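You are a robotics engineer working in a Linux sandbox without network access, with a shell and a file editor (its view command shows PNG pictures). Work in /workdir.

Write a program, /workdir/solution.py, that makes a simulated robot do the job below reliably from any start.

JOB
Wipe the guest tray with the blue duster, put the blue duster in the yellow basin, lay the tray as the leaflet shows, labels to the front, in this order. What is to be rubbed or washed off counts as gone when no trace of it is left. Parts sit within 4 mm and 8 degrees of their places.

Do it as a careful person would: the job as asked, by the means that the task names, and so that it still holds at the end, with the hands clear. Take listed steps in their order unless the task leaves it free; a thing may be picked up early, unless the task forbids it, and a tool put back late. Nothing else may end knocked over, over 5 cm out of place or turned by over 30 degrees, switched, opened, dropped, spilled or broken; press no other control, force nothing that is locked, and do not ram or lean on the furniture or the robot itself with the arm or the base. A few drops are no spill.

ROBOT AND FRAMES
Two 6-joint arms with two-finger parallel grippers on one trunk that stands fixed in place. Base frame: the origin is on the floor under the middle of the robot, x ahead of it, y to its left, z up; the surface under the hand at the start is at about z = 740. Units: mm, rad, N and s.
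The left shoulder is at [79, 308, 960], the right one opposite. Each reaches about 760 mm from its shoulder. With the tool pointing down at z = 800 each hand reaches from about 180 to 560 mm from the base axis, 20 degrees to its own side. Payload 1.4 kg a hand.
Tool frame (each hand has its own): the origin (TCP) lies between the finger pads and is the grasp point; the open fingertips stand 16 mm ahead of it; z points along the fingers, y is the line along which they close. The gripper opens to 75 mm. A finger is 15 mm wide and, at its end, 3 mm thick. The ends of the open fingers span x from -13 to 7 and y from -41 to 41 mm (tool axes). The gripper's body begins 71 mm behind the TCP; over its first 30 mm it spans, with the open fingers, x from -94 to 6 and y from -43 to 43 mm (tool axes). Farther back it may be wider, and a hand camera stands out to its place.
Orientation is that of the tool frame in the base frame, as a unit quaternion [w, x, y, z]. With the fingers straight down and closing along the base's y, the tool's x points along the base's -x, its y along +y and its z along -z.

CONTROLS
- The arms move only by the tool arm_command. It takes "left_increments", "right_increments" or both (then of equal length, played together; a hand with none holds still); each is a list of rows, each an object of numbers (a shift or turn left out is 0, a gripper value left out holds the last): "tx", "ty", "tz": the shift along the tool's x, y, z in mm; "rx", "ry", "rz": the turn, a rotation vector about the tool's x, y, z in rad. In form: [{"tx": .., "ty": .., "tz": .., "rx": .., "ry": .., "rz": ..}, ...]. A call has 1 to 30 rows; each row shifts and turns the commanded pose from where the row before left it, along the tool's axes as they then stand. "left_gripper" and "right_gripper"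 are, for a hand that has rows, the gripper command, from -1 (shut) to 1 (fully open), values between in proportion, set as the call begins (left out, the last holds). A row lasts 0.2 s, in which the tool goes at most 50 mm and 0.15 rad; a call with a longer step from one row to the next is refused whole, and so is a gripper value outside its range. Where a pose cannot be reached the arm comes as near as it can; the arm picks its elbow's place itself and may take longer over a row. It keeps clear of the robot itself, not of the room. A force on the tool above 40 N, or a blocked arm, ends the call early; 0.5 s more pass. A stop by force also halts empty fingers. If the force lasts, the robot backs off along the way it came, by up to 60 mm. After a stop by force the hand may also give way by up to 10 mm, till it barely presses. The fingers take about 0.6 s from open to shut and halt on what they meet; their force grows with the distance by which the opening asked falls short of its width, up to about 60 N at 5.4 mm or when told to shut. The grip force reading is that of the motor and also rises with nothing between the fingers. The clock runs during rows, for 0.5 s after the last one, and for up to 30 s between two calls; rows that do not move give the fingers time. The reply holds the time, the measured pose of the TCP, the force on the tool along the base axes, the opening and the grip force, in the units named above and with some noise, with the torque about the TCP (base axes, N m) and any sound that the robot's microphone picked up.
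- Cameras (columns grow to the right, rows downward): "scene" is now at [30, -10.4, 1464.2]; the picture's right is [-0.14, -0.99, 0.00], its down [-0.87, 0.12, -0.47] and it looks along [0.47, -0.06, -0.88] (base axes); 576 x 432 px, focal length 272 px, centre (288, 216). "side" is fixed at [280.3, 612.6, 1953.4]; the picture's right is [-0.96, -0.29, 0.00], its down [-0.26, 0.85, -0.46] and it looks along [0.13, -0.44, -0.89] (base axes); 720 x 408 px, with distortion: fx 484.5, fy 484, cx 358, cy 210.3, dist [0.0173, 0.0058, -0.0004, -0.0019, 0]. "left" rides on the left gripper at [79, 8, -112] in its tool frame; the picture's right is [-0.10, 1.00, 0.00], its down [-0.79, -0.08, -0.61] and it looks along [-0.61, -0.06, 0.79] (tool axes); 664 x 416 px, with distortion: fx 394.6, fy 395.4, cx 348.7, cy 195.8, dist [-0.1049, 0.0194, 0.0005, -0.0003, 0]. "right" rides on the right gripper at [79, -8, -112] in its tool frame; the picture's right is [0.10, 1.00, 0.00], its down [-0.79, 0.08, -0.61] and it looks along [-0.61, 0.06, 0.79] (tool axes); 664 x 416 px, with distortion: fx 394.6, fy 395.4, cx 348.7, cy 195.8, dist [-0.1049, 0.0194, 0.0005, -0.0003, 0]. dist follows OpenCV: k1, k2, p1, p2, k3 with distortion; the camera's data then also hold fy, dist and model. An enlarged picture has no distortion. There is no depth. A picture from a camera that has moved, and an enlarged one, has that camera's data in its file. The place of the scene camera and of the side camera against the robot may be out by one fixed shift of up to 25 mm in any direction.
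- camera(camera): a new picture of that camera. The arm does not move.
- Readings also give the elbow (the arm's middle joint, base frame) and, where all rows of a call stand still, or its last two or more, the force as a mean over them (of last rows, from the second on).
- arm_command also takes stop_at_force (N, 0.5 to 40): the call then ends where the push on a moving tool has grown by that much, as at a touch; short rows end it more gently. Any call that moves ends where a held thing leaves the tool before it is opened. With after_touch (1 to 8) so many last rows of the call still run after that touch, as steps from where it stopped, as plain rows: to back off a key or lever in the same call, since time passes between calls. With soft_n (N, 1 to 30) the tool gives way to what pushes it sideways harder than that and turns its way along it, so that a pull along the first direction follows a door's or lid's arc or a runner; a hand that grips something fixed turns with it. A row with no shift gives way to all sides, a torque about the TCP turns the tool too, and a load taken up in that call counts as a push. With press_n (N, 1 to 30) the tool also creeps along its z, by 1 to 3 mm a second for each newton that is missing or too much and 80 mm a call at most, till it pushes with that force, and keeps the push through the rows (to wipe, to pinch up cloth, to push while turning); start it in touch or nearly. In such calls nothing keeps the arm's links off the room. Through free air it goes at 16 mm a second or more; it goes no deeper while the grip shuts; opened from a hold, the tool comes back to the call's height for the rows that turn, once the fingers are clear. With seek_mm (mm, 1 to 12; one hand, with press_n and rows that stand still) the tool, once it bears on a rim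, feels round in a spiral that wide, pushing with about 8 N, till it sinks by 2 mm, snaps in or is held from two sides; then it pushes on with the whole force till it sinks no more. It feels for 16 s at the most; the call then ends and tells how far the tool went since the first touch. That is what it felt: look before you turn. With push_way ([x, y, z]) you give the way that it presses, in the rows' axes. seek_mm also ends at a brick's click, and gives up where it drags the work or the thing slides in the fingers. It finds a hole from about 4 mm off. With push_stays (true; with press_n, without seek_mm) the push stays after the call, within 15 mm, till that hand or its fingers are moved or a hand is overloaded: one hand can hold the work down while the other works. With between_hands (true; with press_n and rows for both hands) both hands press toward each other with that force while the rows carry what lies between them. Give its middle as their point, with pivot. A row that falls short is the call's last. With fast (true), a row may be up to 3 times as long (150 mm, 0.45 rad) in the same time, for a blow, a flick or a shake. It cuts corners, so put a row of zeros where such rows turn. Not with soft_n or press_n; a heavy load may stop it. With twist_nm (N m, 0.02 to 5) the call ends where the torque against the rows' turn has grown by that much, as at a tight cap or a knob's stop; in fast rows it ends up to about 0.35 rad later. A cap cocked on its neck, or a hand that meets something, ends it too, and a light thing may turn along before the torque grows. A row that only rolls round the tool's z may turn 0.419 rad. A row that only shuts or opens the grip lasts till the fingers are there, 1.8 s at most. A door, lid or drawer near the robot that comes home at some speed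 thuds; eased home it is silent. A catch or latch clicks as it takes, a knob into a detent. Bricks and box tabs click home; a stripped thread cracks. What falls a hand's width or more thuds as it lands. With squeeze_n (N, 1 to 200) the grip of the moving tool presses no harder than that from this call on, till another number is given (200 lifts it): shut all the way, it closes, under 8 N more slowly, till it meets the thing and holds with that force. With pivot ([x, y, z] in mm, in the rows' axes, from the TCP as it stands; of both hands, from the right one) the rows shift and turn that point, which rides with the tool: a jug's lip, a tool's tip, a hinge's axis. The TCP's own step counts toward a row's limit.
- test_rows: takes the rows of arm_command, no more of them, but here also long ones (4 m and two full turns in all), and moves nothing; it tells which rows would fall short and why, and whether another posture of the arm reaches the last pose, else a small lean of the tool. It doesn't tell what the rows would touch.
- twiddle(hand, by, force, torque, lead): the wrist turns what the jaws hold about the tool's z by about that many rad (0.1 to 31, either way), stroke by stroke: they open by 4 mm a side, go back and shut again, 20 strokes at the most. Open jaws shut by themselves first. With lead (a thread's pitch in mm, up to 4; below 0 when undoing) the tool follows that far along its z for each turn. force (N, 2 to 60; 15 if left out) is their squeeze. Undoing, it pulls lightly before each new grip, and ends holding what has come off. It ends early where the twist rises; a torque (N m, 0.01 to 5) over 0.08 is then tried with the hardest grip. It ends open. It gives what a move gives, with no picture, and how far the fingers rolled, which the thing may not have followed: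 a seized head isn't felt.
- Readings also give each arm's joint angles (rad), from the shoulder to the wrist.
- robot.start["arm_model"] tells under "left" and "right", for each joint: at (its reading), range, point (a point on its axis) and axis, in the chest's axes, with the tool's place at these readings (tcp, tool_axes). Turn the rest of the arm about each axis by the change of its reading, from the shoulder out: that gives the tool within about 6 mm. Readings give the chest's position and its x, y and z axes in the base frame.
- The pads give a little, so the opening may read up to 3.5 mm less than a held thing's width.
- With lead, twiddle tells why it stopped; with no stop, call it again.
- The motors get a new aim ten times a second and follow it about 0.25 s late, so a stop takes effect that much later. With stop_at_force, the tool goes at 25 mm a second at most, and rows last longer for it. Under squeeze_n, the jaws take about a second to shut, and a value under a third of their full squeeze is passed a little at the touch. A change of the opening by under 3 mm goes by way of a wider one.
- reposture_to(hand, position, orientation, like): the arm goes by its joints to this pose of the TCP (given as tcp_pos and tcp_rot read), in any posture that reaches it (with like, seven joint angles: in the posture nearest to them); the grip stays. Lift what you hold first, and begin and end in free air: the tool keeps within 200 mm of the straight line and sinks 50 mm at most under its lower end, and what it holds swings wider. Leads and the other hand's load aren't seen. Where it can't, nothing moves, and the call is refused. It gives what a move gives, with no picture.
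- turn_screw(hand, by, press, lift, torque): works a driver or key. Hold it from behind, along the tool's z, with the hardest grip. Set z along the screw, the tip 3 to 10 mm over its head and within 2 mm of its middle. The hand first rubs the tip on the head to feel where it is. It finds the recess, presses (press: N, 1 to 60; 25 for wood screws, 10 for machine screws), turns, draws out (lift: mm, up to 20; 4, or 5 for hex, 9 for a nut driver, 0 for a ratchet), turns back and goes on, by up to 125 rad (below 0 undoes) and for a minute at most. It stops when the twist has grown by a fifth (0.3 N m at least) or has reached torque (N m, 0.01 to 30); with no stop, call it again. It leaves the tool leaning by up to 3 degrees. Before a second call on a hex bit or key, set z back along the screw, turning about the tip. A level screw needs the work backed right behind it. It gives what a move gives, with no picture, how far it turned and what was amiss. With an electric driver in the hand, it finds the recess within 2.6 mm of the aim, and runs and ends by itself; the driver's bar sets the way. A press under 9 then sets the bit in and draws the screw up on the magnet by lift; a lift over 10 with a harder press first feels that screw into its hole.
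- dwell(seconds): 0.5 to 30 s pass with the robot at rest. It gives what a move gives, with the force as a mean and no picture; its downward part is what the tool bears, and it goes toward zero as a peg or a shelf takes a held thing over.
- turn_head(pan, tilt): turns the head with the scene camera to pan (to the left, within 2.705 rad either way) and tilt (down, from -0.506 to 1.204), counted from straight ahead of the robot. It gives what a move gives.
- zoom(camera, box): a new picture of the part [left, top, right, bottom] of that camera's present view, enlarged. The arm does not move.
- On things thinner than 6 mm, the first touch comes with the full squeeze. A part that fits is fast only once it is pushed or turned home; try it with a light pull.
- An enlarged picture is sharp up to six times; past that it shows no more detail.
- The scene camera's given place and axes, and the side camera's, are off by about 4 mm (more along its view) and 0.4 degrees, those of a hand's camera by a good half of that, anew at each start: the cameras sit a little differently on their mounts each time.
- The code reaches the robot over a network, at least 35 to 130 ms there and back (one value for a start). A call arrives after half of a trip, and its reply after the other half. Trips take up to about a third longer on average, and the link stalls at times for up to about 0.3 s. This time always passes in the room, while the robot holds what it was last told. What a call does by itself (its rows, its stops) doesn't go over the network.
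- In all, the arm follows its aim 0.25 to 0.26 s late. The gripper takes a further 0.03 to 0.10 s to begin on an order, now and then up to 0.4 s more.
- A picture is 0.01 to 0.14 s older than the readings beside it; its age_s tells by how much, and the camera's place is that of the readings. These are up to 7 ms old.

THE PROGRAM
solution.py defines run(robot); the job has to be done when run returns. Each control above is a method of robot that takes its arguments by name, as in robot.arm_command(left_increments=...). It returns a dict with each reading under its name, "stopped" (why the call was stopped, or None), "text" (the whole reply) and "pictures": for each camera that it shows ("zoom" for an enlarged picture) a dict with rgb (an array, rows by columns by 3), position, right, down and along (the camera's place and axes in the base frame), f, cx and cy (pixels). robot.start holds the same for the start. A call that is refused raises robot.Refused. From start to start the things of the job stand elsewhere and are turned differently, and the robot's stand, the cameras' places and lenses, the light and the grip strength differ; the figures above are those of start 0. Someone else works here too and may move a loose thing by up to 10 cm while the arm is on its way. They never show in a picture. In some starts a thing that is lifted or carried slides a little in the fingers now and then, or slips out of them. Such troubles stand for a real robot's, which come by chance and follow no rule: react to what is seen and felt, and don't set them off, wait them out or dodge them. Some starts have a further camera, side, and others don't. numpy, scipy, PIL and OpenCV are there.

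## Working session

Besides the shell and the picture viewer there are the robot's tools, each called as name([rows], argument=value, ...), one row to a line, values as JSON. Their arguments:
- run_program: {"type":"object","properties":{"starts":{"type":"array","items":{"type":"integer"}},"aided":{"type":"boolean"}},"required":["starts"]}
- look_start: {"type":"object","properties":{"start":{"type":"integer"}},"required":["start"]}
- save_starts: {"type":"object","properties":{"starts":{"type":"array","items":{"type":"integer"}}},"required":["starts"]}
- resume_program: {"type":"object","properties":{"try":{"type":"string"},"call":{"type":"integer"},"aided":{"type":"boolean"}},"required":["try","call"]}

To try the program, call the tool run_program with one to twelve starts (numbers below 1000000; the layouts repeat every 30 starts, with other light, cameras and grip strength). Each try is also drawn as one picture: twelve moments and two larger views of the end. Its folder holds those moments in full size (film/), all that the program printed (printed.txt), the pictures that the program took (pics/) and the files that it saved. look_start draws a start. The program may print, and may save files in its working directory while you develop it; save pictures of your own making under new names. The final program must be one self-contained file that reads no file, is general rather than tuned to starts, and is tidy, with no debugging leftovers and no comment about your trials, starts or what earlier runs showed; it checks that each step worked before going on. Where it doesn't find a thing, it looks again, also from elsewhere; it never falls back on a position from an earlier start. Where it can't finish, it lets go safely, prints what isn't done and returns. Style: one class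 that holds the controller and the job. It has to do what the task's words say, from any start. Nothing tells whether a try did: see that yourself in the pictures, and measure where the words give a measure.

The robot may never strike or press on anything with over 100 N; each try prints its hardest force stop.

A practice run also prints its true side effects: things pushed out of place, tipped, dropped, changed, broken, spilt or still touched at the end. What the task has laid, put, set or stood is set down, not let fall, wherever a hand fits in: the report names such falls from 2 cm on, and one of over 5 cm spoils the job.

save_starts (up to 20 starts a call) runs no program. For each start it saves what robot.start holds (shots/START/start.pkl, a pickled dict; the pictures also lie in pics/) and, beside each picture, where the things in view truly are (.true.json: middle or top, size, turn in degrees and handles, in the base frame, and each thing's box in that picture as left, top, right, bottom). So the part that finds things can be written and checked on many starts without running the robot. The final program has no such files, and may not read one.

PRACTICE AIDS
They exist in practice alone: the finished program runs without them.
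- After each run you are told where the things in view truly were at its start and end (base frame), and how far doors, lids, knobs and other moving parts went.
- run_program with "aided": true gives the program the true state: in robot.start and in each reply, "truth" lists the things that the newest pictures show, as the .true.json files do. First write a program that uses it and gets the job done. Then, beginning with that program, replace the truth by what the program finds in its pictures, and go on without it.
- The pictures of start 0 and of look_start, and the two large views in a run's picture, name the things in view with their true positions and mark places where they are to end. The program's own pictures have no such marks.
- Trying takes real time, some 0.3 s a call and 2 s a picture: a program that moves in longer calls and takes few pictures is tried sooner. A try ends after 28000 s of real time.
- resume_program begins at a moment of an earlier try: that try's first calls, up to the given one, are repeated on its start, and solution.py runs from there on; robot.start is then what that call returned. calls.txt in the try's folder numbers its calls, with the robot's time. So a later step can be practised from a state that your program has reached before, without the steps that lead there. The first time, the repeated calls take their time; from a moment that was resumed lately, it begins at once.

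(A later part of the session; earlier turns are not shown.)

View /workdir/tmp/a.png

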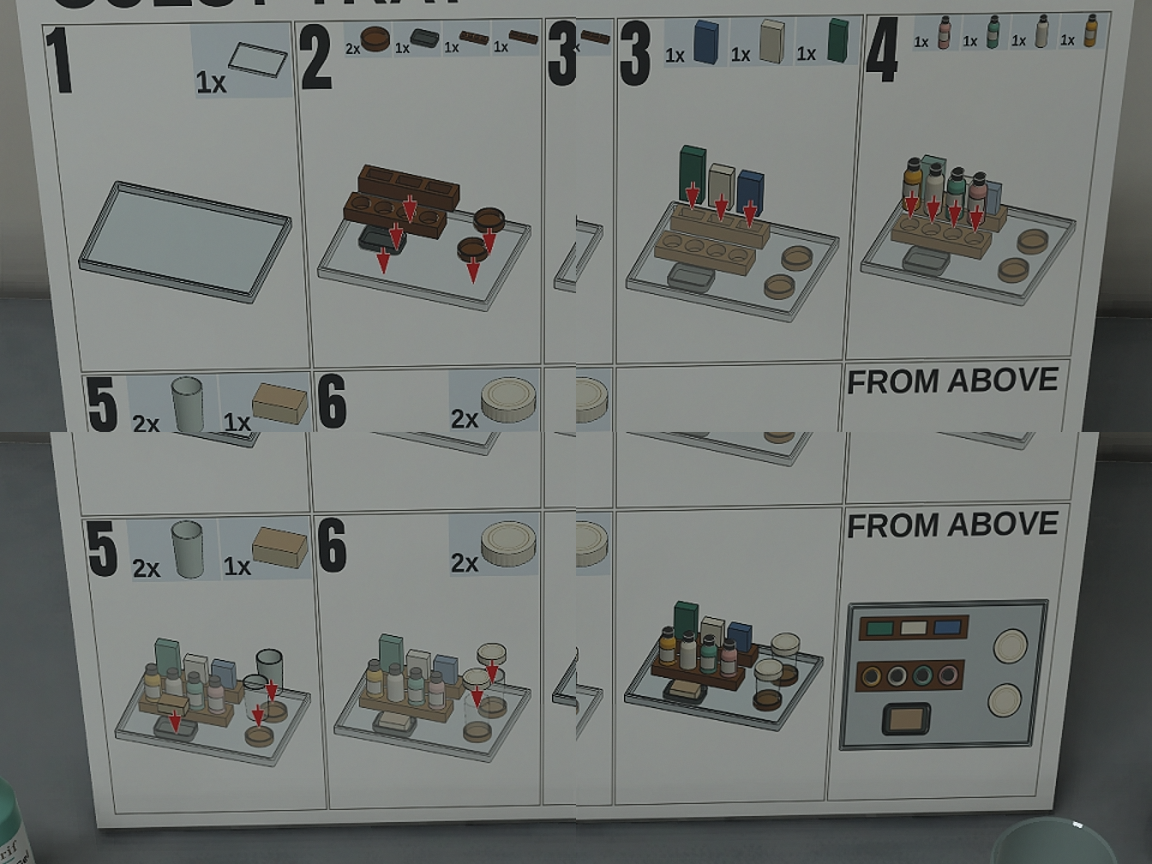

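View /workdir/tmp/b.png

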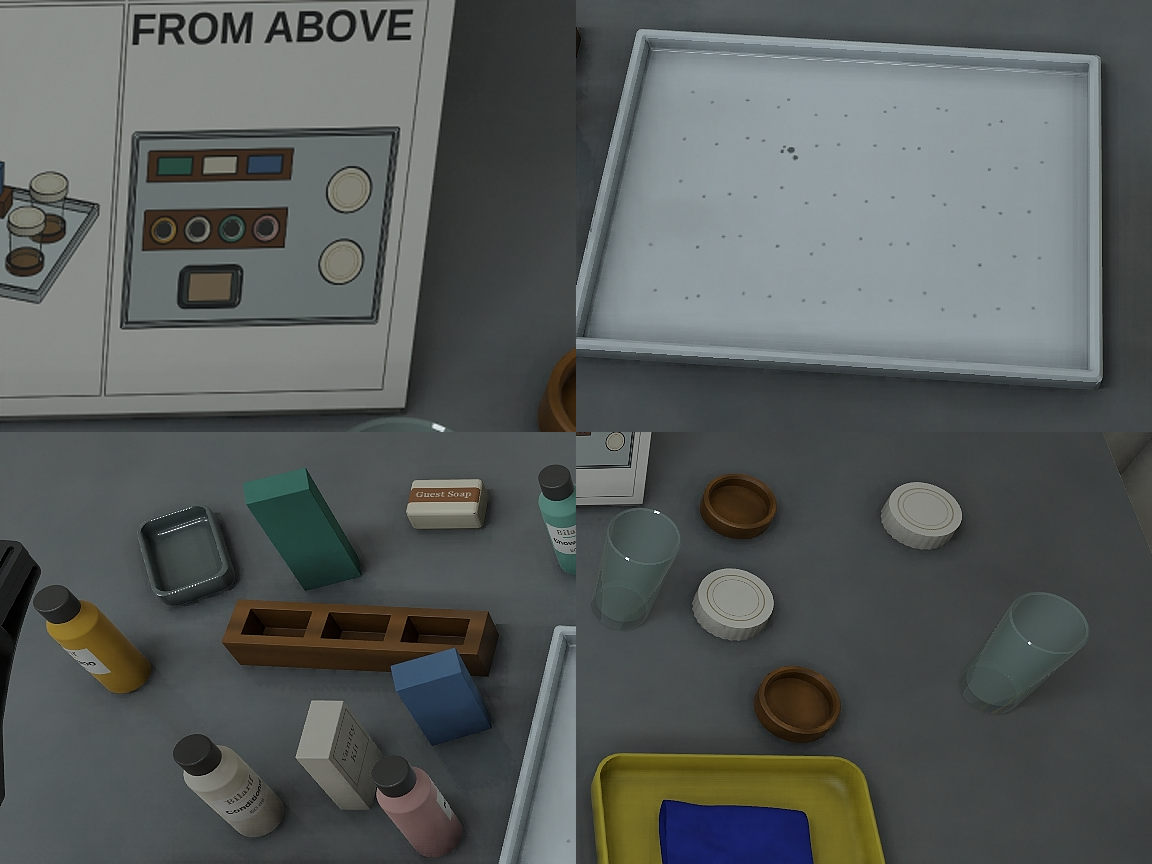

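View /workdir/runs/004_start4/film.png

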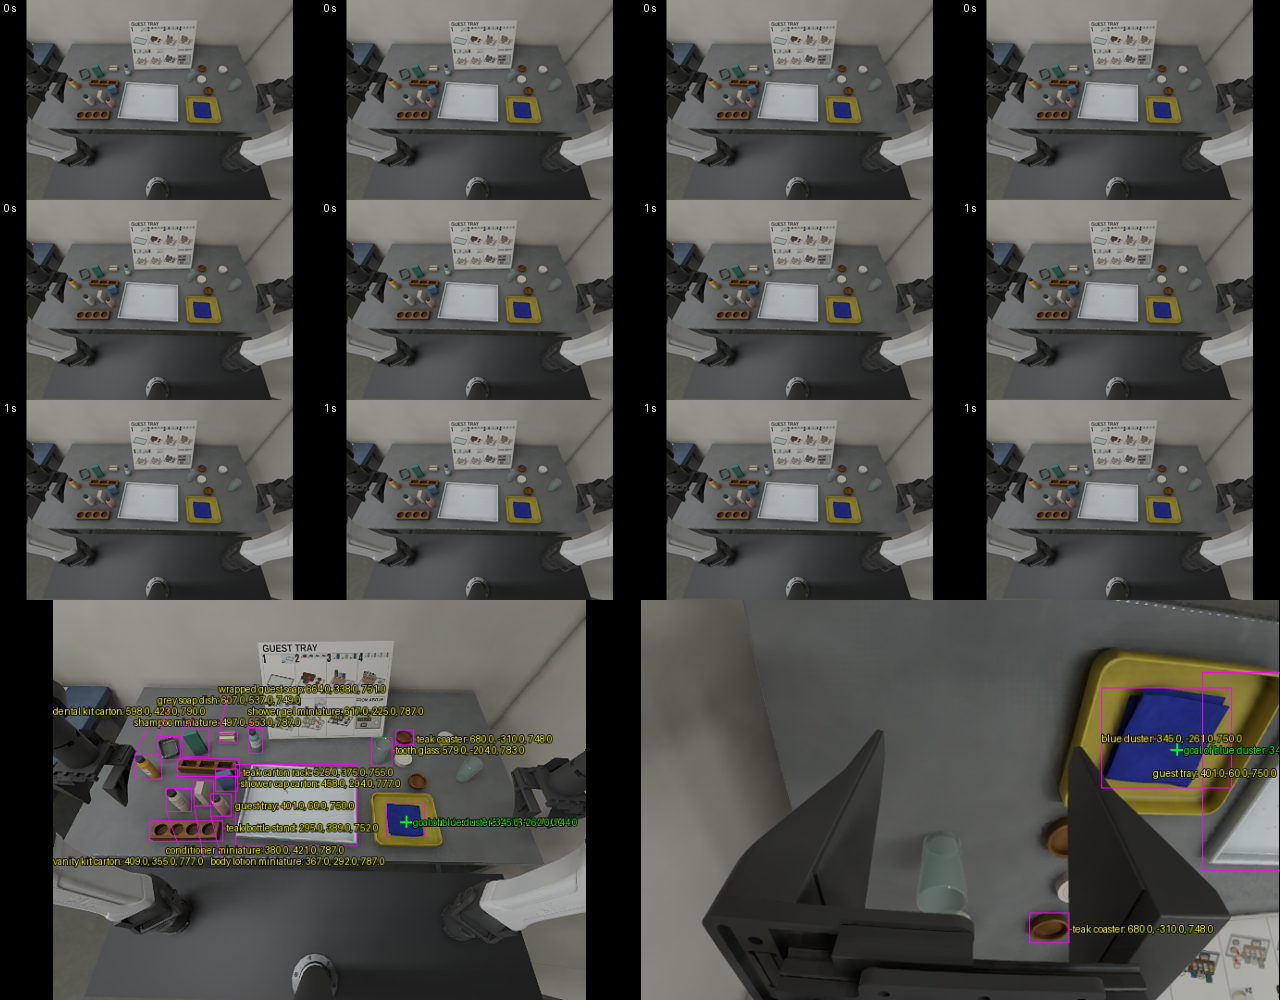

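```bash
cd /workdir
cat > solution.py <<'E'
import numpy as np, cv2, pickle, time, inspect, os
def run(robot):
    print([m for m in dir(robot) if not m.startswith('_')])
    def T(name,**k):
        t=time.time(); r=getattr(robot,name)(**k); 
        print(name, 'real %.2f'%(time.time()-t), 'clock',r.get('clock'), list(r['pictures'].keys()), r['stopped']); return r
    r=T('arm_command',left_increments=[{'tz':10}]*3); print(r['text'])
    r=T('arm_command',left_increments=[{'tz':-3}]*30)
    r=T('arm_command',left_increments=[{'tz':3}]*30,right_increments=[{'tz':1}]*30)
    r=T('dwell',seconds=5); print(r['text'])
    r=T('camera',camera='left'); print(r['text'])
    r=T('camera',camera='scene')
    r=T('zoom',camera='left',box=[200,100,400,250]); print(r['text']); print(r['pictures']['zoom']['rgb'].shape)
    r=T('zoom',camera='scene',box=[200,100,300,300]); print(r['pictures']['zoom']['rgb'].shape)
    r=T('zoom',camera='scene',box=[0,0,576,432]); print(r['pictures']['zoom']['rgb'].shape)
    r=T('zoom',camera='left',box=[0,0,664,416]); print(r['text']);print(r['pictures']['zoom']['rgb'].shape)
    r=T('turn_head',pan=0.3,tilt=1.1); print(r['text'])
    r=T('test_rows',left_increments=[{'tx':-500}]); print(r)
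    r=T('reposture_to',hand='left',position=[300,500,950],orientation=[0,0,1,0]); print(r['text'])
    r=T('arm_command',left_increments=[{}]*3,left_gripper=-1); print(r['text'])
E
```

```text
(no output)
```

run_program(starts=[4])

```text
start 4: the program ran to its end; ended at 23 s after 14 calls; force stops 0; side effects: none; picture: runs/005_start4/film.png
truly, at the start (base frame, mm): blue duster middle [345.0, -261.0, 750.0]; guest tray middle [401.0, 60.0, 750.0], turned -93.0 degrees; basin top [345.0, -262.0, 744.0], turned -90.0 degrees; teak bottle stand middle [295.0, 389.0, 752.0], turned -88.0 degrees; shampoo miniature middle [497.0, 553.0, 787.0], turned -133.0 degrees; conditioner miniature middle [380.0, 421.0, 787.0], turned -28.0 degrees; shower gel miniature middle [617.0, 225.0, 787.0], turned -67.0 degrees; body lotion miniature middle [367.0, 292.0, 787.0], turned 65.0 degrees; teak carton rack middle [525.0, 375.0, 755.0], turned -92.0 degrees; dental kit carton middle [598.0, 423.0, 790.0], turned 111.0 degrees; vanity kit carton middle [409.0, 355.0, 777.0], turned 1.0 degrees; shower cap carton middle [458.0, 294.0, 777.0], turned 111.0 degrees; grey soap dish middle [607.0, 537.0, 749.0], turned 28.0 degrees; wrapped guest soap middle [664.0, 338.0, 751.0], turned -88.0 degrees; teak coaster middle [680.0, -310.0, 748.0], turned 55.0 degrees; tooth glass middle [579.0, -204.0, 783.0], turned -93.0 degrees
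truly, at the end (base frame, mm): blue duster middle [345.0, -261.0, 750.0]; guest tray middle [401.0, 60.0, 750.0], turned -93.0 degrees; basin top [345.0, -262.0, 744.0], turned -90.0 degrees; teak bottle stand middle [295.0, 389.0, 752.0], turned -88.0 degrees; shampoo miniature middle [497.0, 553.0, 787.0], turned -133.0 degrees; conditioner miniature middle [380.0, 421.0, 787.0], turned -28.0 degrees; shower gel miniature middle [617.0, 225.0, 787.0], turned -67.0 degrees; body lotion miniature middle [367.0, 292.0, 787.0], turned 65.0 degrees; teak carton rack middle [525.0, 375.0, 755.0], turned -92.0 degrees; dental kit carton middle [598.0, 423.0, 790.0], turned 111.0 degrees; vanity kit carton middle [409.0, 355.0, 777.0], turned 1.0 degrees; shower cap carton middle [458.0, 294.0, 777.0], turned 111.0 degrees; grey soap dish middle [607.0, 537.0, 749.0], turned 28.0 degrees; wrapped guest soap middle [664.0, 338.0, 751.0], turned -88.0 degrees; teak coaster middle [680.0, -310.0, 748.0], turned 55.0 degrees; tooth glass middle [579.0, -204.0, 783.0], turned -93.0 degrees
_pos: [248.5, -477.8, 928.4]
right_tcp_rot: [-0.006, 0.001, 1.0, 0.0]
right_force: [0.3, 0.2, 1.0]
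right_moment: [0.04, -0.02, 0.0]
right_finger_gap: 74.9
right_grasp_force: 0.0
right_joint angles: [-0.649, 0.11, 0.0, 1.918, 1.124, 1.578, -0.646]
right_elbow: [98.6, -331.6, 1223.9]
chest position: [-0.0, 0.1, 960.1]
chest axes: [[1.0, 0.0, 0.0], [0.0, 1.0, 0.0], [0.0, 0.0, 1.0]]
head pan, tilt: [0.298, 1.1]
test_rows real 0.17 clock None [] None
{'stopped': None, 'text': 'left hand would fall short: row 1 (row 1: joint 4 at its end (1 is at the shoulder); short by 311.0 mm and 0.0 rad; no clear posture reaches the last pose from here)', 'left hand would fall short': 'row 1 (row 1: joint 4 at its end (1 is at the shoulder); short by 311.0 mm and 0.0 rad; no clear posture reaches the last pose from here)', 'pictures': {}}
reposture_to real 0.47 clock 21.9 [] None
clock: 21.9
left_tcp_pos: [299.4, 499.1, 950.7]
left_tcp_rot: [-0.001, 0.0, 1.0, 0.006]
left_force: [-1.4, -0.6, -0.4]
left_moment: [0.01, 0.01, 0.02]
left_finger_gap: 75.4
left_grasp_force: 0.0
left_joint angles: [-0.606, 0.283, 0.0, 1.618, 1.236, 1.581, -0.606]
left_elbow: [135.0, 353.4, 1214.6]
right_tcp_pos: [248.6, -477.6, 928.2]
right_tcp_rot: [-0.006, 0.001, 1.0, 0.0]
right_force: [-1.0, -0.4, 0.8]
right_moment: [0.04, 0.0, 0.0]
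right_finger_gap: 74.9
right_grasp_force: 0.0
right_joint angles: [-0.648, 0.11, 0.0, 1.918, 1.124, 1.578, -0.646]
right_elbow: [98.6, -331.6, 1223.9]
chest position: [-0.0, 0.1, 960.1]
chest axes: [[1.0, 0.0, 0.0], [0.0, 1.0, 0.0], [0.0, 0.0, 1.0]]
head pan, tilt: [0.298, 1.1]
arm_command real 0.68 clock 23.4 [] None
clock: 23.4
left_tcp_pos: [299.8, 499.5, 951.2]
left_tcp_rot: [0.002, -0.001, 1.0, 0.004]
left_force: [-0.9, -0.4, 0.2]
left_mean force: [-0.81, -0.85, -0.32]
left_moment: [0.0, -0.04, 0.01]
left_finger_gap: 0.0
left_grasp_force: 41.8
left_joint angles: [-0.611, 0.284, 0.0, 1.613, 1.237, 1.574, -0.609]
left_elbow: [138.4, 354.2, 1212.6]
right_tcp_pos: [248.5, -477.7, 928.2]
right_tcp_rot: [-0.007, 0.001, 1.0, 0.001]
right_force: [1.4, -0.9, 0.4]
right_mean force: [-0.02, 0.01, 0.42]
right_moment: [0.03, -0.01, -0.03]
right_finger_gap: 74.9
right_grasp_force: 0.1
right_joint angles: [-0.649, 0.11, 0.0, 1.918, 1.124, 1.578, -0.646]
right_elbow: [98.6, -331.6, 1223.9]
left joints allow a turn about the tool's z of: [1.396, -2.793]
chest position: [-0.0, 0.1, 960.1]
chest axes: [[1.0, 0.0, 0.0], [0.0, 1.0, 0.0], [0.0, 0.0, 1.0]]
head pan, tilt: [0.298, 1.1]
```

```bash
cd /workdir; d=$(ls -d runs/* | tail -1); cat $d/printed.txt; ls $d/pics
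```

```text
['Refused', 'start']
arm_command real 0.72 clock 1.2 [] None
clock: 1.2
left_tcp_pos: [273.7, 450.0, 959.0]
left_tcp_rot: [-0.004, -0.001, 1.0, 0.008]
left_force: [0.7, -0.8, 0.8]
left_moment: [0.0, 0.06, 0.02]
left_finger_gap: 75.4
left_grasp_force: 0.0
left_joint angles: [-0.518, 0.103, 0.0, 1.803, 1.236, 1.588, -0.515]
left_elbow: [100.5, 321.6, 1225.3]
right_tcp_pos: [249.7, -477.7, 953.9]
right_tcp_rot: [-0.007, 0.001, 1.0, 0.001]
right_force: [-0.5, -0.5, 0.3]
right_moment: [-0.03, 0.0, -0.01]
right_finger_gap: 74.9
right_grasp_force: 0.0
right_joint angles: [-0.646, 0.099, 0.0, 1.827, 1.229, 1.578, -0.644]
right_elbow: [97.3, -325.7, 1220.1]
left joints allow a turn about the tool's z of: [1.571, -2.793]
chest position: [-0.0, 0.1, 960.1]
chest axes: [[1.0, 0.0, 0.0], [0.0, 1.0, 0.0], [0.0, 0.0, 1.0]]
head pan, tilt: [0.016, 1.075]
arm_command real 3.03 clock 7.2 [] None
arm_command real 3.31 clock 13.7 [] None
dwell real 2.39 clock 19.2 [] None
clock: 19.2
left_tcp_pos: [274.0, 450.6, 946.4]
left_tcp_rot: [-0.005, -0.002, 1.0, 0.007]
left_force: [0.6, -0.4, 0.1]
left_mean force: [0.22, 0.17, 0.39]
left_moment: [-0.04, 0.01, 0.01]
left_finger_gap: 75.4
left_grasp_force: 0.0
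left_joint angles: [-0.52, 0.113, 0.0, 1.843, 1.189, 1.588, -0.517]
left_elbow: [103.0, 323.8, 1223.0]
right_tcp_pos: [248.5, -477.9, 928.5]
right_tcp_rot: [-0.006, 0.001, 1.0, 0.0]
right_force: [0.4, -0.2, 1.1]
right_mean force: [0.09, 0.05, 0.59]
right_moment: [0.0, 0.04, 0.0]
right_finger_gap: 74.9
right_grasp_force: 0.1
right_joint angles: [-0.649, 0.11, 0.0, 1.918, 1.124, 1.578, -0.646]
right_elbow: [98.6, -331.6, 1223.9]
chest position: [-0.0, 0.1, 960.1]
chest axes: [[1.0, 0.0, 0.0], [0.0, 1.0, 0.0], [0.0, 0.0, 1.0]]
head pan, tilt: [0.016, 1.075]
camera real 1.38 clock None ['left'] None
taken
camera real 0.99 clock None ['scene'] None
zoom real 0.88 clock None ['zoom'] None
2.72 times; it has an f, cx and cy of its own
(415, 664, 3)
zoom real 0.79 clock None ['zoom'] None
(432, 576, 3)
zoom real 0.76 clock None ['zoom'] None
(432, 576, 3)
zoom real 0.89 clock None ['zoom'] None
0.90 times; it has an f, cx and cy of its own
(415, 664, 3)
turn_head real 0.55 clock 20.8 [] None
clock: 20.8
left_tcp_pos: [274.0, 450.6, 946.4]
left_tcp_rot: [-0.005, -0.002, 1.0, 0.007]
left_force: [-0.4, -0.3, 0.0]
left_moment: [-0.01, 0.0, 0.02]
left_finger_gap: 75.4
left_grasp_force: 0.1
left_joint angles: [-0.52, 0.113, 0.0, 1.843, 1.189, 1.588, -0.517]
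left_elbow: [103.0, 323.8, 1223.0]
right_tcp_pos: [248.5, -477.8, 928.4]
right_tcp_rot: [-0.006, 0.001, 1.0, 0.0]
right_force: [0.3, 0.2, 1.0]
right_moment: [0.04, -0.02, 0.0]
right_finger_gap: 74.9
right_grasp_force: 0.0
right_joint angles: [-0.649, 0.11, 0.0, 1.918, 1.124, 1.578, -0.646]
right_elbow: [98.6, -331.6, 1223.9]
chest position: [-0.0, 0.1, 960.1]
chest axes: [[1.0, 0.0, 0.0], [0.0, 1.0, 0.0], [0.0, 0.0, 1.0]]
head pan, tilt: [0.298, 1.1]
test_rows real 0.17 clock None [] None
{'stopped': None, 'text': 'left hand would fall short: row 1 (row 1: joint 4 at its end (1 is at the shoulder); short by 311.0 mm and 0.0 rad; no clear posture reaches the last pose from here)', 'left hand would fall short': 'row 1 (row 1: joint 4 at its end (1 is at the shoulder); short by 311.0 mm and 0.0 rad; no clear posture reaches the last pose from here)', 'pictures': {}}
reposture_to real 0.47 clock 21.9 [] None
clock: 21.9
left_tcp_pos: [299.4, 499.1, 950.7]
left_tcp_rot: [-0.001, 0.0, 1.0, 0.006]
left_force: [-1.4, -0.6, -0.4]
left_moment: [0.01, 0.01, 0.02]
left_finger_gap: 75.4
left_grasp_force: 0.0
left_joint angles: [-0.606, 0.283, 0.0, 1.618, 1.236, 1.581, -0.606]
left_elbow: [135.0, 353.4, 1214.6]
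right_tcp_pos: [248.6, -477.6, 928.2]
right_tcp_rot: [-0.006, 0.001, 1.0, 0.0]
right_force: [-1.0, -0.4, 0.8]
right_moment: [0.04, 0.0, 0.0]
right_finger_gap: 74.9
right_grasp_force: 0.0
right_joint angles: [-0.648, 0.11, 0.0, 1.918, 1.124, 1.578, -0.646]
right_elbow: [98.6, -331.6, 1223.9]
chest position: [-0.0, 0.1, 960.1]
chest axes: [[1.0, 0.0, 0.0], [0.0, 1.0, 0.0], [0.0, 0.0, 1.0]]
head pan, tilt: [0.298, 1.1]
arm_command real 0.68 clock 23.4 [] None
clock: 23.4
left_tcp_pos: [299.8, 499.5, 951.2]
left_tcp_rot: [0.002, -0.001, 1.0, 0.004]
left_force: [-0.9, -0.4, 0.2]
left_mean force: [-0.81, -0.85, -0.32]
left_moment: [0.0, -0.04, 0.01]
left_finger_gap: 0.0
left_grasp_force: 41.8
left_joint angles: [-0.611, 0.284, 0.0, 1.613, 1.237, 1.574, -0.609]
left_elbow: [138.4, 354.2, 1212.6]
right_tcp_pos: [248.5, -477.7, 928.2]
right_tcp_rot: [-0.007, 0.001, 1.0, 0.001]
right_force: [1.4, -0.9, 0.4]
right_mean force: [-0.02, 0.01, 0.42]
right_moment: [0.03, -0.01, -0.03]
right_finger_gap: 74.9
right_grasp_force: 0.1
right_joint angles: [-0.649, 0.11, 0.0, 1.918, 1.124, 1.578, -0.646]
right_elbow: [98.6, -331.6, 1223.9]
left joints allow a turn about the tool's z of: [1.396, -2.793]
chest position: [-0.0, 0.1, 960.1]
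chest axes: [[1.0, 0.0, 0.0], [0.0, 1.0, 0.0], [0.0, 0.0, 1.0]]
head pan, tilt: [0.298, 1.1]
000_left.json
000_left.png
000_right.json
000_right.png
000_scene.json
000_scene.png
000_side.json
000_side.png
008_left.json
008_left.png
009_scene.json
009_scene.png
010_zoom.json
010_zoom.png
011_zoom.json
011_zoom.png
012_zoom.json
012_zoom.png
013_zoom.json
013_zoom.png
```

```bash
cd /workdir; cat > tmp/kinfit.py <<'E'
import pickle,numpy as np
from scipy.spatial.transform import Rotation as Ro
from scipy.optimize import least_squares
def Rx(a): return Ro.from_rotvec([a,0,0]).as_matrix()
def Ry(a): return Ro.from_rotvec([0,a,0]).as_matrix()
def Rz(a): return Ro.from_rotvec([0,0,a]).as_matrix()
D=[]
for s in range(32):
    d=pickle.load(open(f'shots/{s}/start.pkl','rb'))
    for h,sg in(('left',1),('right',-1)):
        m=d['arm_model'][h]; q=m['at']
        th=[-sg*q[0],q[1],q[3],q[4],-sg*(q[5]-np.pi/2),-sg*q[6]]
        P=np.array(m['point']); A=Rz(th[0])
        R=A@Ry(th[1]+th[2]+th[3])@Rx(th[4])@Rz(th[5])
        if s<3:
            print(h,(A.T@(P[1]-P[0])).round(2),((A@Ry(th[1])).T@(P[3]-P[1])).round(2),((A@Ry(th[1]+th[2])).T@(P[4]-P[3])).round(2),((A@Ry(th[1]+th[2]+th[3])).T@(P[5]-P[4])).round(2),((A@Ry(th[1]+th[2]+th[3])@Rx(th[4])).T@(P[6]-P[5])).round(2),(R.T@(np.array(m['tcp'])-P[6])).round(2), np.abs(R.T-np.array(m['tool_axes'])).max().round(4))
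    p=d['pictures']
    Rl=np.array(d['arm_model']['left']['tool_axes']).T
    print(s,d['chest position'],d['head pan, tilt'],'scene',p['scene']['rgb'].shape[:2],p['scene']['f'],p['scene']['position'],'hand',p['left']['rgb'].shape[:2],p['left']['f'],p['left']['cx'],p['left']['cy'],p['left']['dist'][:2],(Rl.T@(p['left']['position']-np.array(d['left_tcp_pos']))).round(1),(Rl.T@p['left']['along']).round(2),'side' in p)
E
python3 tmp/kinfit.py
```

```text
left [20.   0.  40.9] [-4.0000e-02  1.0000e-02  2.6396e+02] [-6.0080e+01 -8.0000e-02  2.4501e+02] [-3.948e+01  4.000e-02  7.403e+01] [39.48  0.04 35.27] [ 4.3970e+01 -6.0000e-02  1.3101e+02] 0.0001
right [1.999e+01 4.000e-02 4.090e+01] [-1.0000e-02  4.0000e-02  2.6402e+02] [-6.0050e+01 -3.0000e-02  2.4501e+02] [-3.948e+01 -1.000e-02  7.407e+01] [ 3.951e+01 -2.000e-02  3.524e+01] [ 43.97   0.   130.99] 0.0002
0 [-0.0, -0.1, 960.1] [-0.136, 1.08] scene (432, 576) 271.9 [  30.   -10.4 1464.2] hand (416, 664) 394.6 348.7 195.8 [-0.1049  0.0194] [  78.7    8.1 -113.5] [-0.61 -0.06  0.79] True
left [ 1.994e+01 -2.000e-02  4.090e+01] [ 4.0000e-02 -5.0000e-02  2.6404e+02] [-6.00e+01  5.00e-02  2.45e+02] [-3.954e+01  4.000e-02  7.400e+01] [ 3.959e+01 -3.000e-02  3.531e+01] [4.3920e+01 6.0000e-02 1.3098e+02] 0.0001
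right [1.997e+01 2.000e-02 4.090e+01] [ 4.0000e-02 -4.0000e-02  2.6401e+02] [-59.96  -0.   244.96] [-3.951e+01  2.000e-02  7.399e+01] [ 3.946e+01 -2.000e-02  3.532e+01] [ 4.3990e+01 -6.0000e-02  1.3097e+02] 0.0001
1 [-0.1, 0.0, 960.1] [0.262, 1.058] scene (432, 576) 218.5 [  30.1   20.4 1466. ] hand (416, 664) 394.6 348.7 195.8 [-0.1049  0.0194] [  79.     7.4 -113.7] [-0.61 -0.06  0.79] True
left [ 1.997e+01 -2.000e-02  4.090e+01] [ 1.0000e-02 -3.0000e-02  2.6403e+02] [-5.9920e+01  5.0000e-02  2.4506e+02] [-3.948e+01  3.000e-02  7.394e+01] [39.54 -0.05 35.28] [ 4.4040e+01 -1.0000e-02  1.3099e+02] 0.0002
right [ 1.994e+01 -1.000e-02  4.090e+01] [3.0000e-02 7.0000e-02 2.6405e+02] [-59.94  -0.   245.04] [-3.950e+01 -3.000e-02  7.403e+01] [39.56 -0.05 35.28] [4.3970e+01 6.0000e-02 1.3099e+02] 0.0002
2 [0.2, 0.1, 960.0] [0.237, 1.005] scene (432, 576) 294.7 [  35.1   19.6 1470.2] hand (416, 664) 394.6 348.7 195.8 [-0.1049  0.0194] [  79.4    7.1 -113.7] [-0.61 -0.06  0.79] True
3 [0.0, -0.1, 960.0] [0.106, 1.192] scene (432, 576) 231.6 [  19.8    7.  1456.2] hand (416, 664) 394.6 348.7 195.8 [-0.1049  0.0194] [  79.5    8.3 -113.5] [-0.61 -0.06  0.79] True
4 [-0.0, 0.1, 960.1] [0.016, 1.075] scene (432, 576) 270.7 [3.1300e+01 1.3000e+00 1.4646e+03] hand (416, 664) 394.6 348.7 195.8 [-0.1049  0.0194] [  80.1    7.7 -113.3] [-0.61 -0.06  0.79] True
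5 [0.0, 0.0, 960.1] [0.106, 0.916] scene (432, 576) 230.2 [  44.1    9.6 1478.1] hand (416, 664) 394.6 348.7 195.8 [-0.1049  0.0194] [  79.4    8.5 -113.9] [-0.61 -0.06  0.79] True
6 [-0.1, -0.1, 960.0] [-0.227, 1.005] scene (432, 576) 237.0 [  35.2  -18.7 1470.2] hand (416, 664) 394.6 348.7 195.8 [-0.1049  0.0194] [  79.2    7.4 -114. ] [-0.61 -0.06  0.79] False
7 [-0.1, -0.0, 959.9] [0.014, 1.073] scene (432, 576) 239.6 [3.1400e+01 1.0000e+00 1.4648e+03] hand (416, 664) 394.6 348.7 195.8 [-0.1049  0.0194] [  78.8    8.1 -113.9] [-0.61 -0.06  0.79] True
8 [0.2, -0.1, 960.2] [0.161, 0.976] scene (432, 576) 281.0 [  38.8   13.6 1472.8] hand (416, 664) 394.6 348.7 195.8 [-0.1049  0.0194] [  79.6    8.7 -114. ] [-0.61 -0.06  0.79] True
9 [0.0, -0.0, 959.9] [0.155, 1.112] scene (432, 576) 263.8 [  27.    11.4 1461.8] hand (416, 664) 394.6 348.7 195.8 [-0.1049  0.0194] [  79.1    7.8 -113.8] [-0.61 -0.06  0.79] True
10 [-0.0, -0.1, 959.7] [0.105, 1.11] scene (432, 576) 287.7 [  27.6    7.7 1462. ] hand (416, 664) 394.6 348.7 195.8 [-0.1049  0.0194] [  78.8    8.4 -113.4] [-0.61 -0.06  0.79] True
11 [-0.1, -0.0, 960.1] [0.157, 1.086] scene (432, 576) 258.1 [  29.4   11.9 1463.9] hand (416, 664) 394.6 348.7 195.8 [-0.1049  0.0194] [  79.     8.3 -113.4] [-0.61 -0.06  0.79] True
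12 [0.1, 0.2, 959.8] [0.14, 1.121] scene (432, 576) 262.4 [  26.4   10.2 1461.2] hand (416, 664) 394.6 348.7 195.8 [-0.1049  0.0194] [  79.2    7.1 -113.6] [-0.61 -0.06  0.79] True
13 [-0.1, -0.1, 960.1] [0.047, 1.08] scene (432, 576) 293.7 [  30.8    3.6 1464.3] hand (416, 664) 394.6 348.7 195.8 [-0.1049  0.0194] [  79.6    8.4 -113.7] [-0.61 -0.06  0.79] True
14 [0.3, -0.0, 960.0] [0.188, 1.122] scene (432, 576) 270.3 [  25.7   13.6 1461.2] hand (416, 664) 394.6 348.7 195.8 [-0.1049  0.0194] [  79.3    7.2 -113.8] [-0.61 -0.06  0.79] True
15 [0.2, -0.1, 960.0] [-0.035, 0.942] scene (432, 576) 255.1 [  42.4   -3.2 1475.6] hand (416, 664) 394.6 348.7 195.8 [-0.1049  0.0194] [  78.9    7.5 -113. ] [-0.61 -0.06  0.79] True
16 [0.0, 0.0, 960.1] [0.222, 1.178] scene (432, 576) 266.9 [  19.9   14.8 1457.1] hand (416, 664) 394.6 348.7 195.8 [-0.1049  0.0194] [  80.1    7.7 -113.5] [-0.61 -0.06  0.79] True
17 [-0.0, -0.1, 960.1] [0.307, 1.162] scene (432, 576) 296.5 [  19.8   20.9 1458.3] hand (416, 664) 394.6 348.7 195.8 [-0.1049  0.0194] [  79.7    8.3 -113.8] [-0.61 -0.06  0.79] True
18 [0.0, 0.1, 960.1] [0.164, 1.107] scene (432, 576) 282.4 [  27.4   12.1 1462.2] hand (416, 664) 394.6 348.7 195.8 [-0.1049  0.0194] [  79.2    7.6 -113.3] [-0.61 -0.06  0.79] True
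19 [0.0, -0.1, 960.0] [0.007, 1.035] scene (432, 576) 245.3 [3.4800e+01 5.0000e-01 1.4678e+03] hand (416, 664) 394.6 348.7 195.8 [-0.1049  0.0194] [  80.1    7.8 -113.5] [-0.61 -0.06  0.79] True
20 [0.1, -0.1, 960.0] [0.007, 1.04] scene (432, 576) 253.5 [3.4500e+01 6.0000e-01 1.4675e+03] hand (416, 664) 394.6 348.7 195.8 [-0.1049  0.0194] [  79.1    7.4 -113.7] [-0.61 -0.06  0.79] True
21 [0.1, -0.1, 960.0] [0.166, 1.201] scene (432, 576) 219.1 [  18.5   10.8 1455.7] hand (416, 664) 394.6 348.7 195.8 [-0.1049  0.0194] [  79.8    7.2 -113.9] [-0.61 -0.06  0.79] True
22 [-0.0, 0.0, 960.0] [0.318, 1.108] scene (432, 576) 240.4 [  24.5   23.1 1462.1] hand (416, 664) 394.6 348.7 195.8 [-0.1049  0.0194] [  79.9    7.6 -113.3] [-0.61 -0.06  0.79] True
23 [0.0, 0.0, 960.1] [0.063, 1.058] scene (432, 576) 296.6 [  32.8    4.9 1466.1] hand (416, 664) 394.6 348.7 195.8 [-0.1049  0.0194] [  78.8    8.1 -113.4] [-0.61 -0.06  0.79] True
24 [0.0, -0.0, 960.1] [0.325, 1.063] scene (432, 576) 231.8 [  28.2   25.1 1465.5] hand (416, 664) 394.6 348.7 195.8 [-0.1049  0.0194] [  79.7    8.3 -113.7] [-0.61 -0.06  0.79] True
25 [-0.2, 0.1, 959.9] [0.054, 1.042] scene (432, 576) 261.4 [  34.2    4.3 1467.3] hand (416, 664) 394.6 348.7 195.8 [-0.1049  0.0194] [  79.6    8.4 -113.2] [-0.61 -0.06  0.79] True
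26 [-0.0, -0.0, 960.0] [0.108, 1.084] scene (432, 576) 230.1 [  30.1    8.3 1464. ] hand (416, 664) 394.6 348.7 195.8 [-0.1049  0.0194] [  80.     8.2 -113.9] [-0.61 -0.06  0.79] True
27 [-0.1, -0.1, 960.2] [-0.035, 1.091] scene (432, 576) 229.9 [  29.8   -2.7 1463.4] hand (416, 664) 394.6 348.7 195.8 [-0.1049  0.0194] [  79.5    7.  -113.7] [-0.61 -0.06  0.79] True
28 [0.0, -0.1, 960.1] [0.161, 1.166] scene (432, 576) 232.0 [  21.9   11.  1458. ] hand (416, 664) 394.6 348.7 195.8 [-0.1049  0.0194] [  79.4    8.5 -113.3] [-0.61 -0.06  0.79] True
29 [-0.0, 0.1, 959.9] [0.312, 1.112] scene (432, 576) 269.8 [  24.5   22.7 1462. ] hand (416, 664) 394.6 348.7 195.8 [-0.1049  0.0194] [  78.7    8.1 -113.5] [-0.61 -0.06  0.79] True
30 [-0.2, 0.1, 959.9] [-0.066, 1.065] scene (432, 576) 298.8 [  32.1   -5.2 1465.5] hand (416, 664) 394.6 348.7 195.8 [-0.1049  0.0194] [  79.     7.5 -113.3] [-0.61 -0.06  0.79] True
31 [-0.0, 0.0, 960.0] [0.147, 1.147] scene (432, 576) 293.9 [  23.9   10.3 1459.4] hand (416, 664) 394.6 348.7 195.8 [-0.1049  0.0194] [  79.     8.3 -113.4] [-0.61 -0.06  0.79] True
```

```bash
cd /workdir; mkdir -p dev; cat > dev/kin.py <<'E'
import numpy as np, cv2
from scipy.spatial.transform import Rotation
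SIGN={'left':1.0,'right':-1.0}
LOW=np.array([-2.55,-1.53,0.26,-1.536,-1.53,-2.059]); HIGH=np.array([2.55,2.05,3.05,1.536,1.53,2.059])
def rot(v): return cv2.Rodrigues(np.asarray(v,float))[0]
def rotvec(R): return Rotation.from_matrix(R).as_rotvec()
def rx(a): return rot([a,0,0])
def ry(a): return rot([0,a,0])
def rz(a): return rot([0,0,a])
def pose(R=np.eye(3),p=(0,0,0)):
    T=np.eye(4);T[:3,:3]=R;T[:3,3]=p;return T
def inv(T): return pose(T[:3,:3].T,-T[:3,:3].T@T[:3,3])
def fk(h,q):
    A=rz(q[0]); p=np.array([60,300*SIGN[h],960.])+A@[20,0,0]
    A=A@ry(q[1]); p=p+A@[0,0,264]
    A=A@ry(q[2]); p=p+A@[-60,0,245]
    A=A@ry(q[3]); p=p+A@[0,0,74]
    A=A@rx(q[4])@rz(q[5]); return pose(A,p+A@[44,0,166.3])
def ik(h,T):
    R=T[:3,:3]; w=T[:3,3]-R@[44,0,166.3]-[60,300*SIGN[h],960.]
    az=np.arctan2(w[1],w[0]); M=rz(-az)@R
    roll=-np.arcsin(M[1,2]); pitch=np.arctan2(M[0,2],M[2,2])%(2*np.pi); spin=np.arctan2(M[1,0],M[1,1])
    r=np.hypot(w[0],w[1])-20-74*np.sin(pitch); z=w[2]-74*np.cos(pitch)
    L=np.hypot(60,245); c=(r*r+z*z-264**2-L*L)/(2*264*L)
    if abs(c)>1: return None
    e=np.arccos(c); q2=np.arctan2(r,z)-np.arctan2(L*np.sin(e),264+L*c); q3=e+np.arctan2(60,245)
    q=np.array([az,q2,q3,pitch-q2-q3,roll,spin])
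    return q if (q>=LOW).all() and (q<=HIGH).all() else None
def read(r,h):
    w,x,y,z=r[h+'_tcp_rot']; return pose(Rotation.from_quat([x,y,z,w]).as_matrix(),r[h+'_tcp_pos'])
def joints(r,h):
    q=r[h+'_joint angles'];s=SIGN[h]; return np.array([-s*q[0],q[1],q[3],q[4],-s*(q[5]-np.pi/2),-s*q[6]])
def row(A,B):
    D=inv(A)@B; return dict(zip(['tx','ty','tz','rx','ry','rz'],[float(v) for v in np.r_[D[:3,3],rotvec(D[:3,:3])]]))
def line(A,B,mm=45,rad=0.14):
    v=rotvec(A[:3,:3].T@B[:3,:3]); d=B[:3,3]-A[:3,3]
    n=int(max(1,np.ceil(np.linalg.norm(d)/mm),np.ceil(np.linalg.norm(v)/rad)))
    return [pose(A[:3,:3]@rot(v*k/n),A[:3,3]+d*k/n) for k in range(1,n+1)]
def rows(A,P): 
    return [row(a,b) for a,b in zip([A]+P[:-1],P)]
def down(p,yaw=0): return pose(rz(yaw)@ry(np.pi),p)
E
cat > tmp/e1.py <<'E'
def run(robot):
    np.set_printoptions(precision=1,suppress=True,linewidth=200)
    h='left'; r=robot.start; C=read(r,h)
    def go(P,tag,**k):
        nonlocal C
        r=robot.arm_command(left_increments=rows(C,P),**k); C=P[-1]; M=read(r,h)
        print(tag,'t',r['clock'],'cmd',C[:3,3],'err',M[:3,3]-C[:3,3],'rot mrad',1000*rotvec(M[:3,:3]@C[:3,:3].T),'dq',1000*(joints(r,h)-ik(h,C)),'F',np.array(r['left_force']),r['stopped'])
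        return r
    def sh(d): return pose(p=d)@C
    go([C],'zero')
    go(line(C,down([400,100,900])),'far')
    for i in range(3): go([C],'zero')
    for i in range(8): go([sh([1,0,0])],'x+1')
    for i in range(8): go([sh([-1,0,0])],'x-1')
    for i in range(6): go([sh([0,1,0])],'y+1')
    for i in range(6): go([sh([0,0,1])],'z+1')
    for i in range(6): go([sh([0,0,-1])],'z-1')
    for d in ([0,0,-30],[0,0,-30],[0,0,30],[30,0,0],[-30,0,0],[0,30,0],[0,-30,0],[0,0,-30]):
        go(line(C,sh(d),10),str(d))
    r=robot.dwell(seconds=3); print(read(r,h)[:3,3]-C[:3,3])
    go([C]*5,'zero5')
    go(line(C,sh([0,0,-25]),5),'sf',stop_at_force=5)
    go(line(C,sh([0,0,-70]),5),'sf',stop_at_force=5)
    print(read(robot.dwell(seconds=1),h)[:3,3])
    go([C],'zero')
    go(line(C,sh([0,0,50]),10),'up')
    go([C],'zero')
E
cat dev/kin.py tmp/e1.py > solution.py
```

```text
(no output)
```

run_program(starts=[4])

```text
start 4: the program ran to its end; ended at 55 s after 55 calls; force stops 0; side effects: none; picture: runs/006_start4/film.png
truly, at the start (base frame, mm): blue duster middle [345.0, -261.0, 750.0]; guest tray middle [401.0, 60.0, 750.0], turned -93.0 degrees; basin top [345.0, -262.0, 744.0], turned -90.0 degrees; teak bottle stand middle [295.0, 389.0, 752.0], turned -88.0 degrees; shampoo miniature middle [497.0, 553.0, 787.0], turned -133.0 degrees; conditioner miniature middle [380.0, 421.0, 787.0], turned -28.0 degrees; shower gel miniature middle [617.0, 225.0, 787.0], turned -67.0 degrees; body lotion miniature middle [367.0, 292.0, 787.0], turned 65.0 degrees; teak carton rack middle [525.0, 375.0, 755.0], turned -92.0 degrees; dental kit carton middle [598.0, 423.0, 790.0], turned 111.0 degrees; vanity kit carton middle [409.0, 355.0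, 777.0], turned 1.0 degrees; shower cap carton middle [458.0, 294.0, 777.0], turned 111.0 degrees; grey soap dish middle [607.0, 537.0, 749.0], turned 28.0 degrees; wrapped guest soap middle [664.0, 338.0, 751.0], turned -88.0 degrees; teak coaster middle [680.0, -310.0, 748.0], turned 55.0 degrees; tooth glass middle [579.0, -204.0, 783.0], turned -93.0 degrees
truly, at the end (base frame, mm): blue duster middle [345.0, -261.0, 750.0]; guest tray middle [401.0, 60.0, 750.0], turned -93.0 degrees; basin top [345.0, -262.0, 744.0], turned -90.0 degrees; teak bottle stand middle [295.0, 389.0, 752.0], turned -88.0 degrees; shampoo miniature middle [497.0, 553.0, 787.0], turned -133.0 degrees; conditioner miniature middle [380.0, 421.0, 787.0], turned -28.0 degrees; shower gel miniature middle [617.0, 225.0, 787.0], turned -67.0 degrees; body lotion miniature middle [367.0, 292.0, 787.0], turned 65.0 degrees; teak carton rack middle [525.0, 375.0, 755.0], turned -92.0 degrees; dental kit carton middle [598.0, 423.0, 790.0], turned 111.0 degrees; vanity kit carton middle [409.0, 355.0, 777.0], turned 1.0 degrees; shower cap carton middle [458.0, 294.0, 777.0], turned 111.0 degrees; grey soap dish middle [607.0, 537.0, 749.0], turned 28.0 degrees; wrapped guest soap middle [664.0, 338.0, 751.0], turned -88.0 degrees; teak coaster middle [680.0, -310.0, 748.0], turned 55.0 degrees; tooth glass middle [579.0, -204.0, 783.0], turned -93.0 degrees
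7.8 -0.2 -5.2] F [ 0.5 -0.7  0.3] None
z-1 t 30.5 cmd [400. 106. 901.] err [-1.8 -0.6 -4.1] rot mrad [ 6. 16.  4.] dq [-3.2 13.6 -4.6  7.4 -0.2 -5.2] F [ 1.2 -0.5  0.4] None
z-1 t 31.3 cmd [400. 106. 900.] err [-1.9 -0.4 -3.5] rot mrad [ 8. 16.  4.] dq [-1.2 13.1 -5.7 10.1 -0.2 -5.2] F [ 1.  -0.8 -0.6] None
[0, 0, -30] t 32.5 cmd [400. 106. 870.] err [ 0.3 -1.   4.5] rot mrad [-2. -4.  4.] dq [ -1.2  -5.  -10.1  11.5  -0.2  -3.2] F [-0.1  0.2  0.4] None
[0, 0, -30] t 33.6 cmd [400. 106. 840.] err [ 0.2 -1.2  7.8] rot mrad [-6. -8.  4.] dq [ -1.2 -16.7  -6.7  13.8  -0.2  -5.2] F [-0.4  0.2  1.2] None
[0, 0, 30] t 34.8 cmd [400. 106. 870.] err [-2.6  0.2 -7.3] rot mrad [ 6. 16.  4.] dq [-1.2 16.   7.9 -5.5 -0.2 -5.2] F [ 0.7 -0.1 -0.3] None
[30, 0, 0] t 35.9 cmd [430. 106. 870.] err [-0.4 -2.8  0.5] rot mrad [-4. -8.  4.] dq [ -4.8  -7.7   8.3 -11.1  -0.2  -8.8] F [-0.4  0.7  0.4] None
[-30, 0, 0] t 37.1 cmd [400. 106. 870.] err [ 0.1 -0.8 -4.6] rot mrad [ 8. 18. -2.] dq [ -1.2  26.  -20.1  15.5  -0.2  -0.2] F [ 1.3 -0.9 -0.1] None
[0, 30, 0] t 38.3 cmd [400. 136. 870.] err [-1.9 -3.5 -3.9] rot mrad [ 8. 20.  4.] dq [-10.4  22.7 -18.7  16.4  -0.2 -13.4] F [1.7 0.  0.4] None
[0, -30, 0] t 39.4 cmd [400. 106. 870.] err [1.8 1.3 1.6] rot mrad [-6. -8. -2.] dq [ 4.8 -7.   3.9 -7.5 -0.2  4.8] F [-1.   0.7 -0.1] None
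[0, 0, -30] t 40.6 cmd [400. 106. 840.] err [2.4 1.  7.7] rot mrad [-4. -6. -2.] dq [  3.8 -10.7 -13.7  17.8  -0.2   4.8] F [0.3 0.4 0.5] None
[2.1 1.  7.5]
zero5 t 45.7 cmd [400. 106. 840.] err [2.  1.  7.4] rot mrad [-4. -6. -2.] dq [  3.8 -10.7 -13.7  17.8  -0.2   4.8] F [0.3 0.3 0.4] None
sf t 47.3 cmd [400. 106. 815.] err [ 1.7 -0.1  7.5] rot mrad [-4. -6. -0.] dq [  1.8 -13.8  -7.9  13.1  -0.2   1.8] F [-0.3 -0.3  0.6] None
sf t 50.7 cmd [400. 106. 745.] err [ 3.5 -0.9 17.2] rot mrad [-6. -8. -0.] dq [  1.8 -35.4 -15.4  39.2  -0.2   1.8] F [-0.7  0.5  0.7] stopped in row 14 (left hand): the force on the tool changed by as much as was asked; the commanded pose now lies on the row's line, as far along as the tool got
[403.5 105.1 762.2]
zero t 53.1 cmd [400. 106. 745.] err [ 3.5 -0.9 17.2] rot mrad [-6. -8. -0.] dq [  1.8 -35.4 -15.4  39.2  -0.2   1.8] F [-0.5  0.2  0.6] None
up t 54.6 cmd [400. 106. 795.] err [-0.4  1.9  7.9] rot mrad [4. 8. 2.] dq [  3.8 -11.5 -13.9  33.8  -0.2   1.8] F [-0.4 -0.3 -0.7] None
zero t 55.4 cmd [400. 106. 795.] err [-0.2  1.8  7.7] rot mrad [4. 6. 2.] dq [  3.8  -9.5 -13.9  33.8  -0.2   1.8] F [ 0.2  0.  -0.9] None
```

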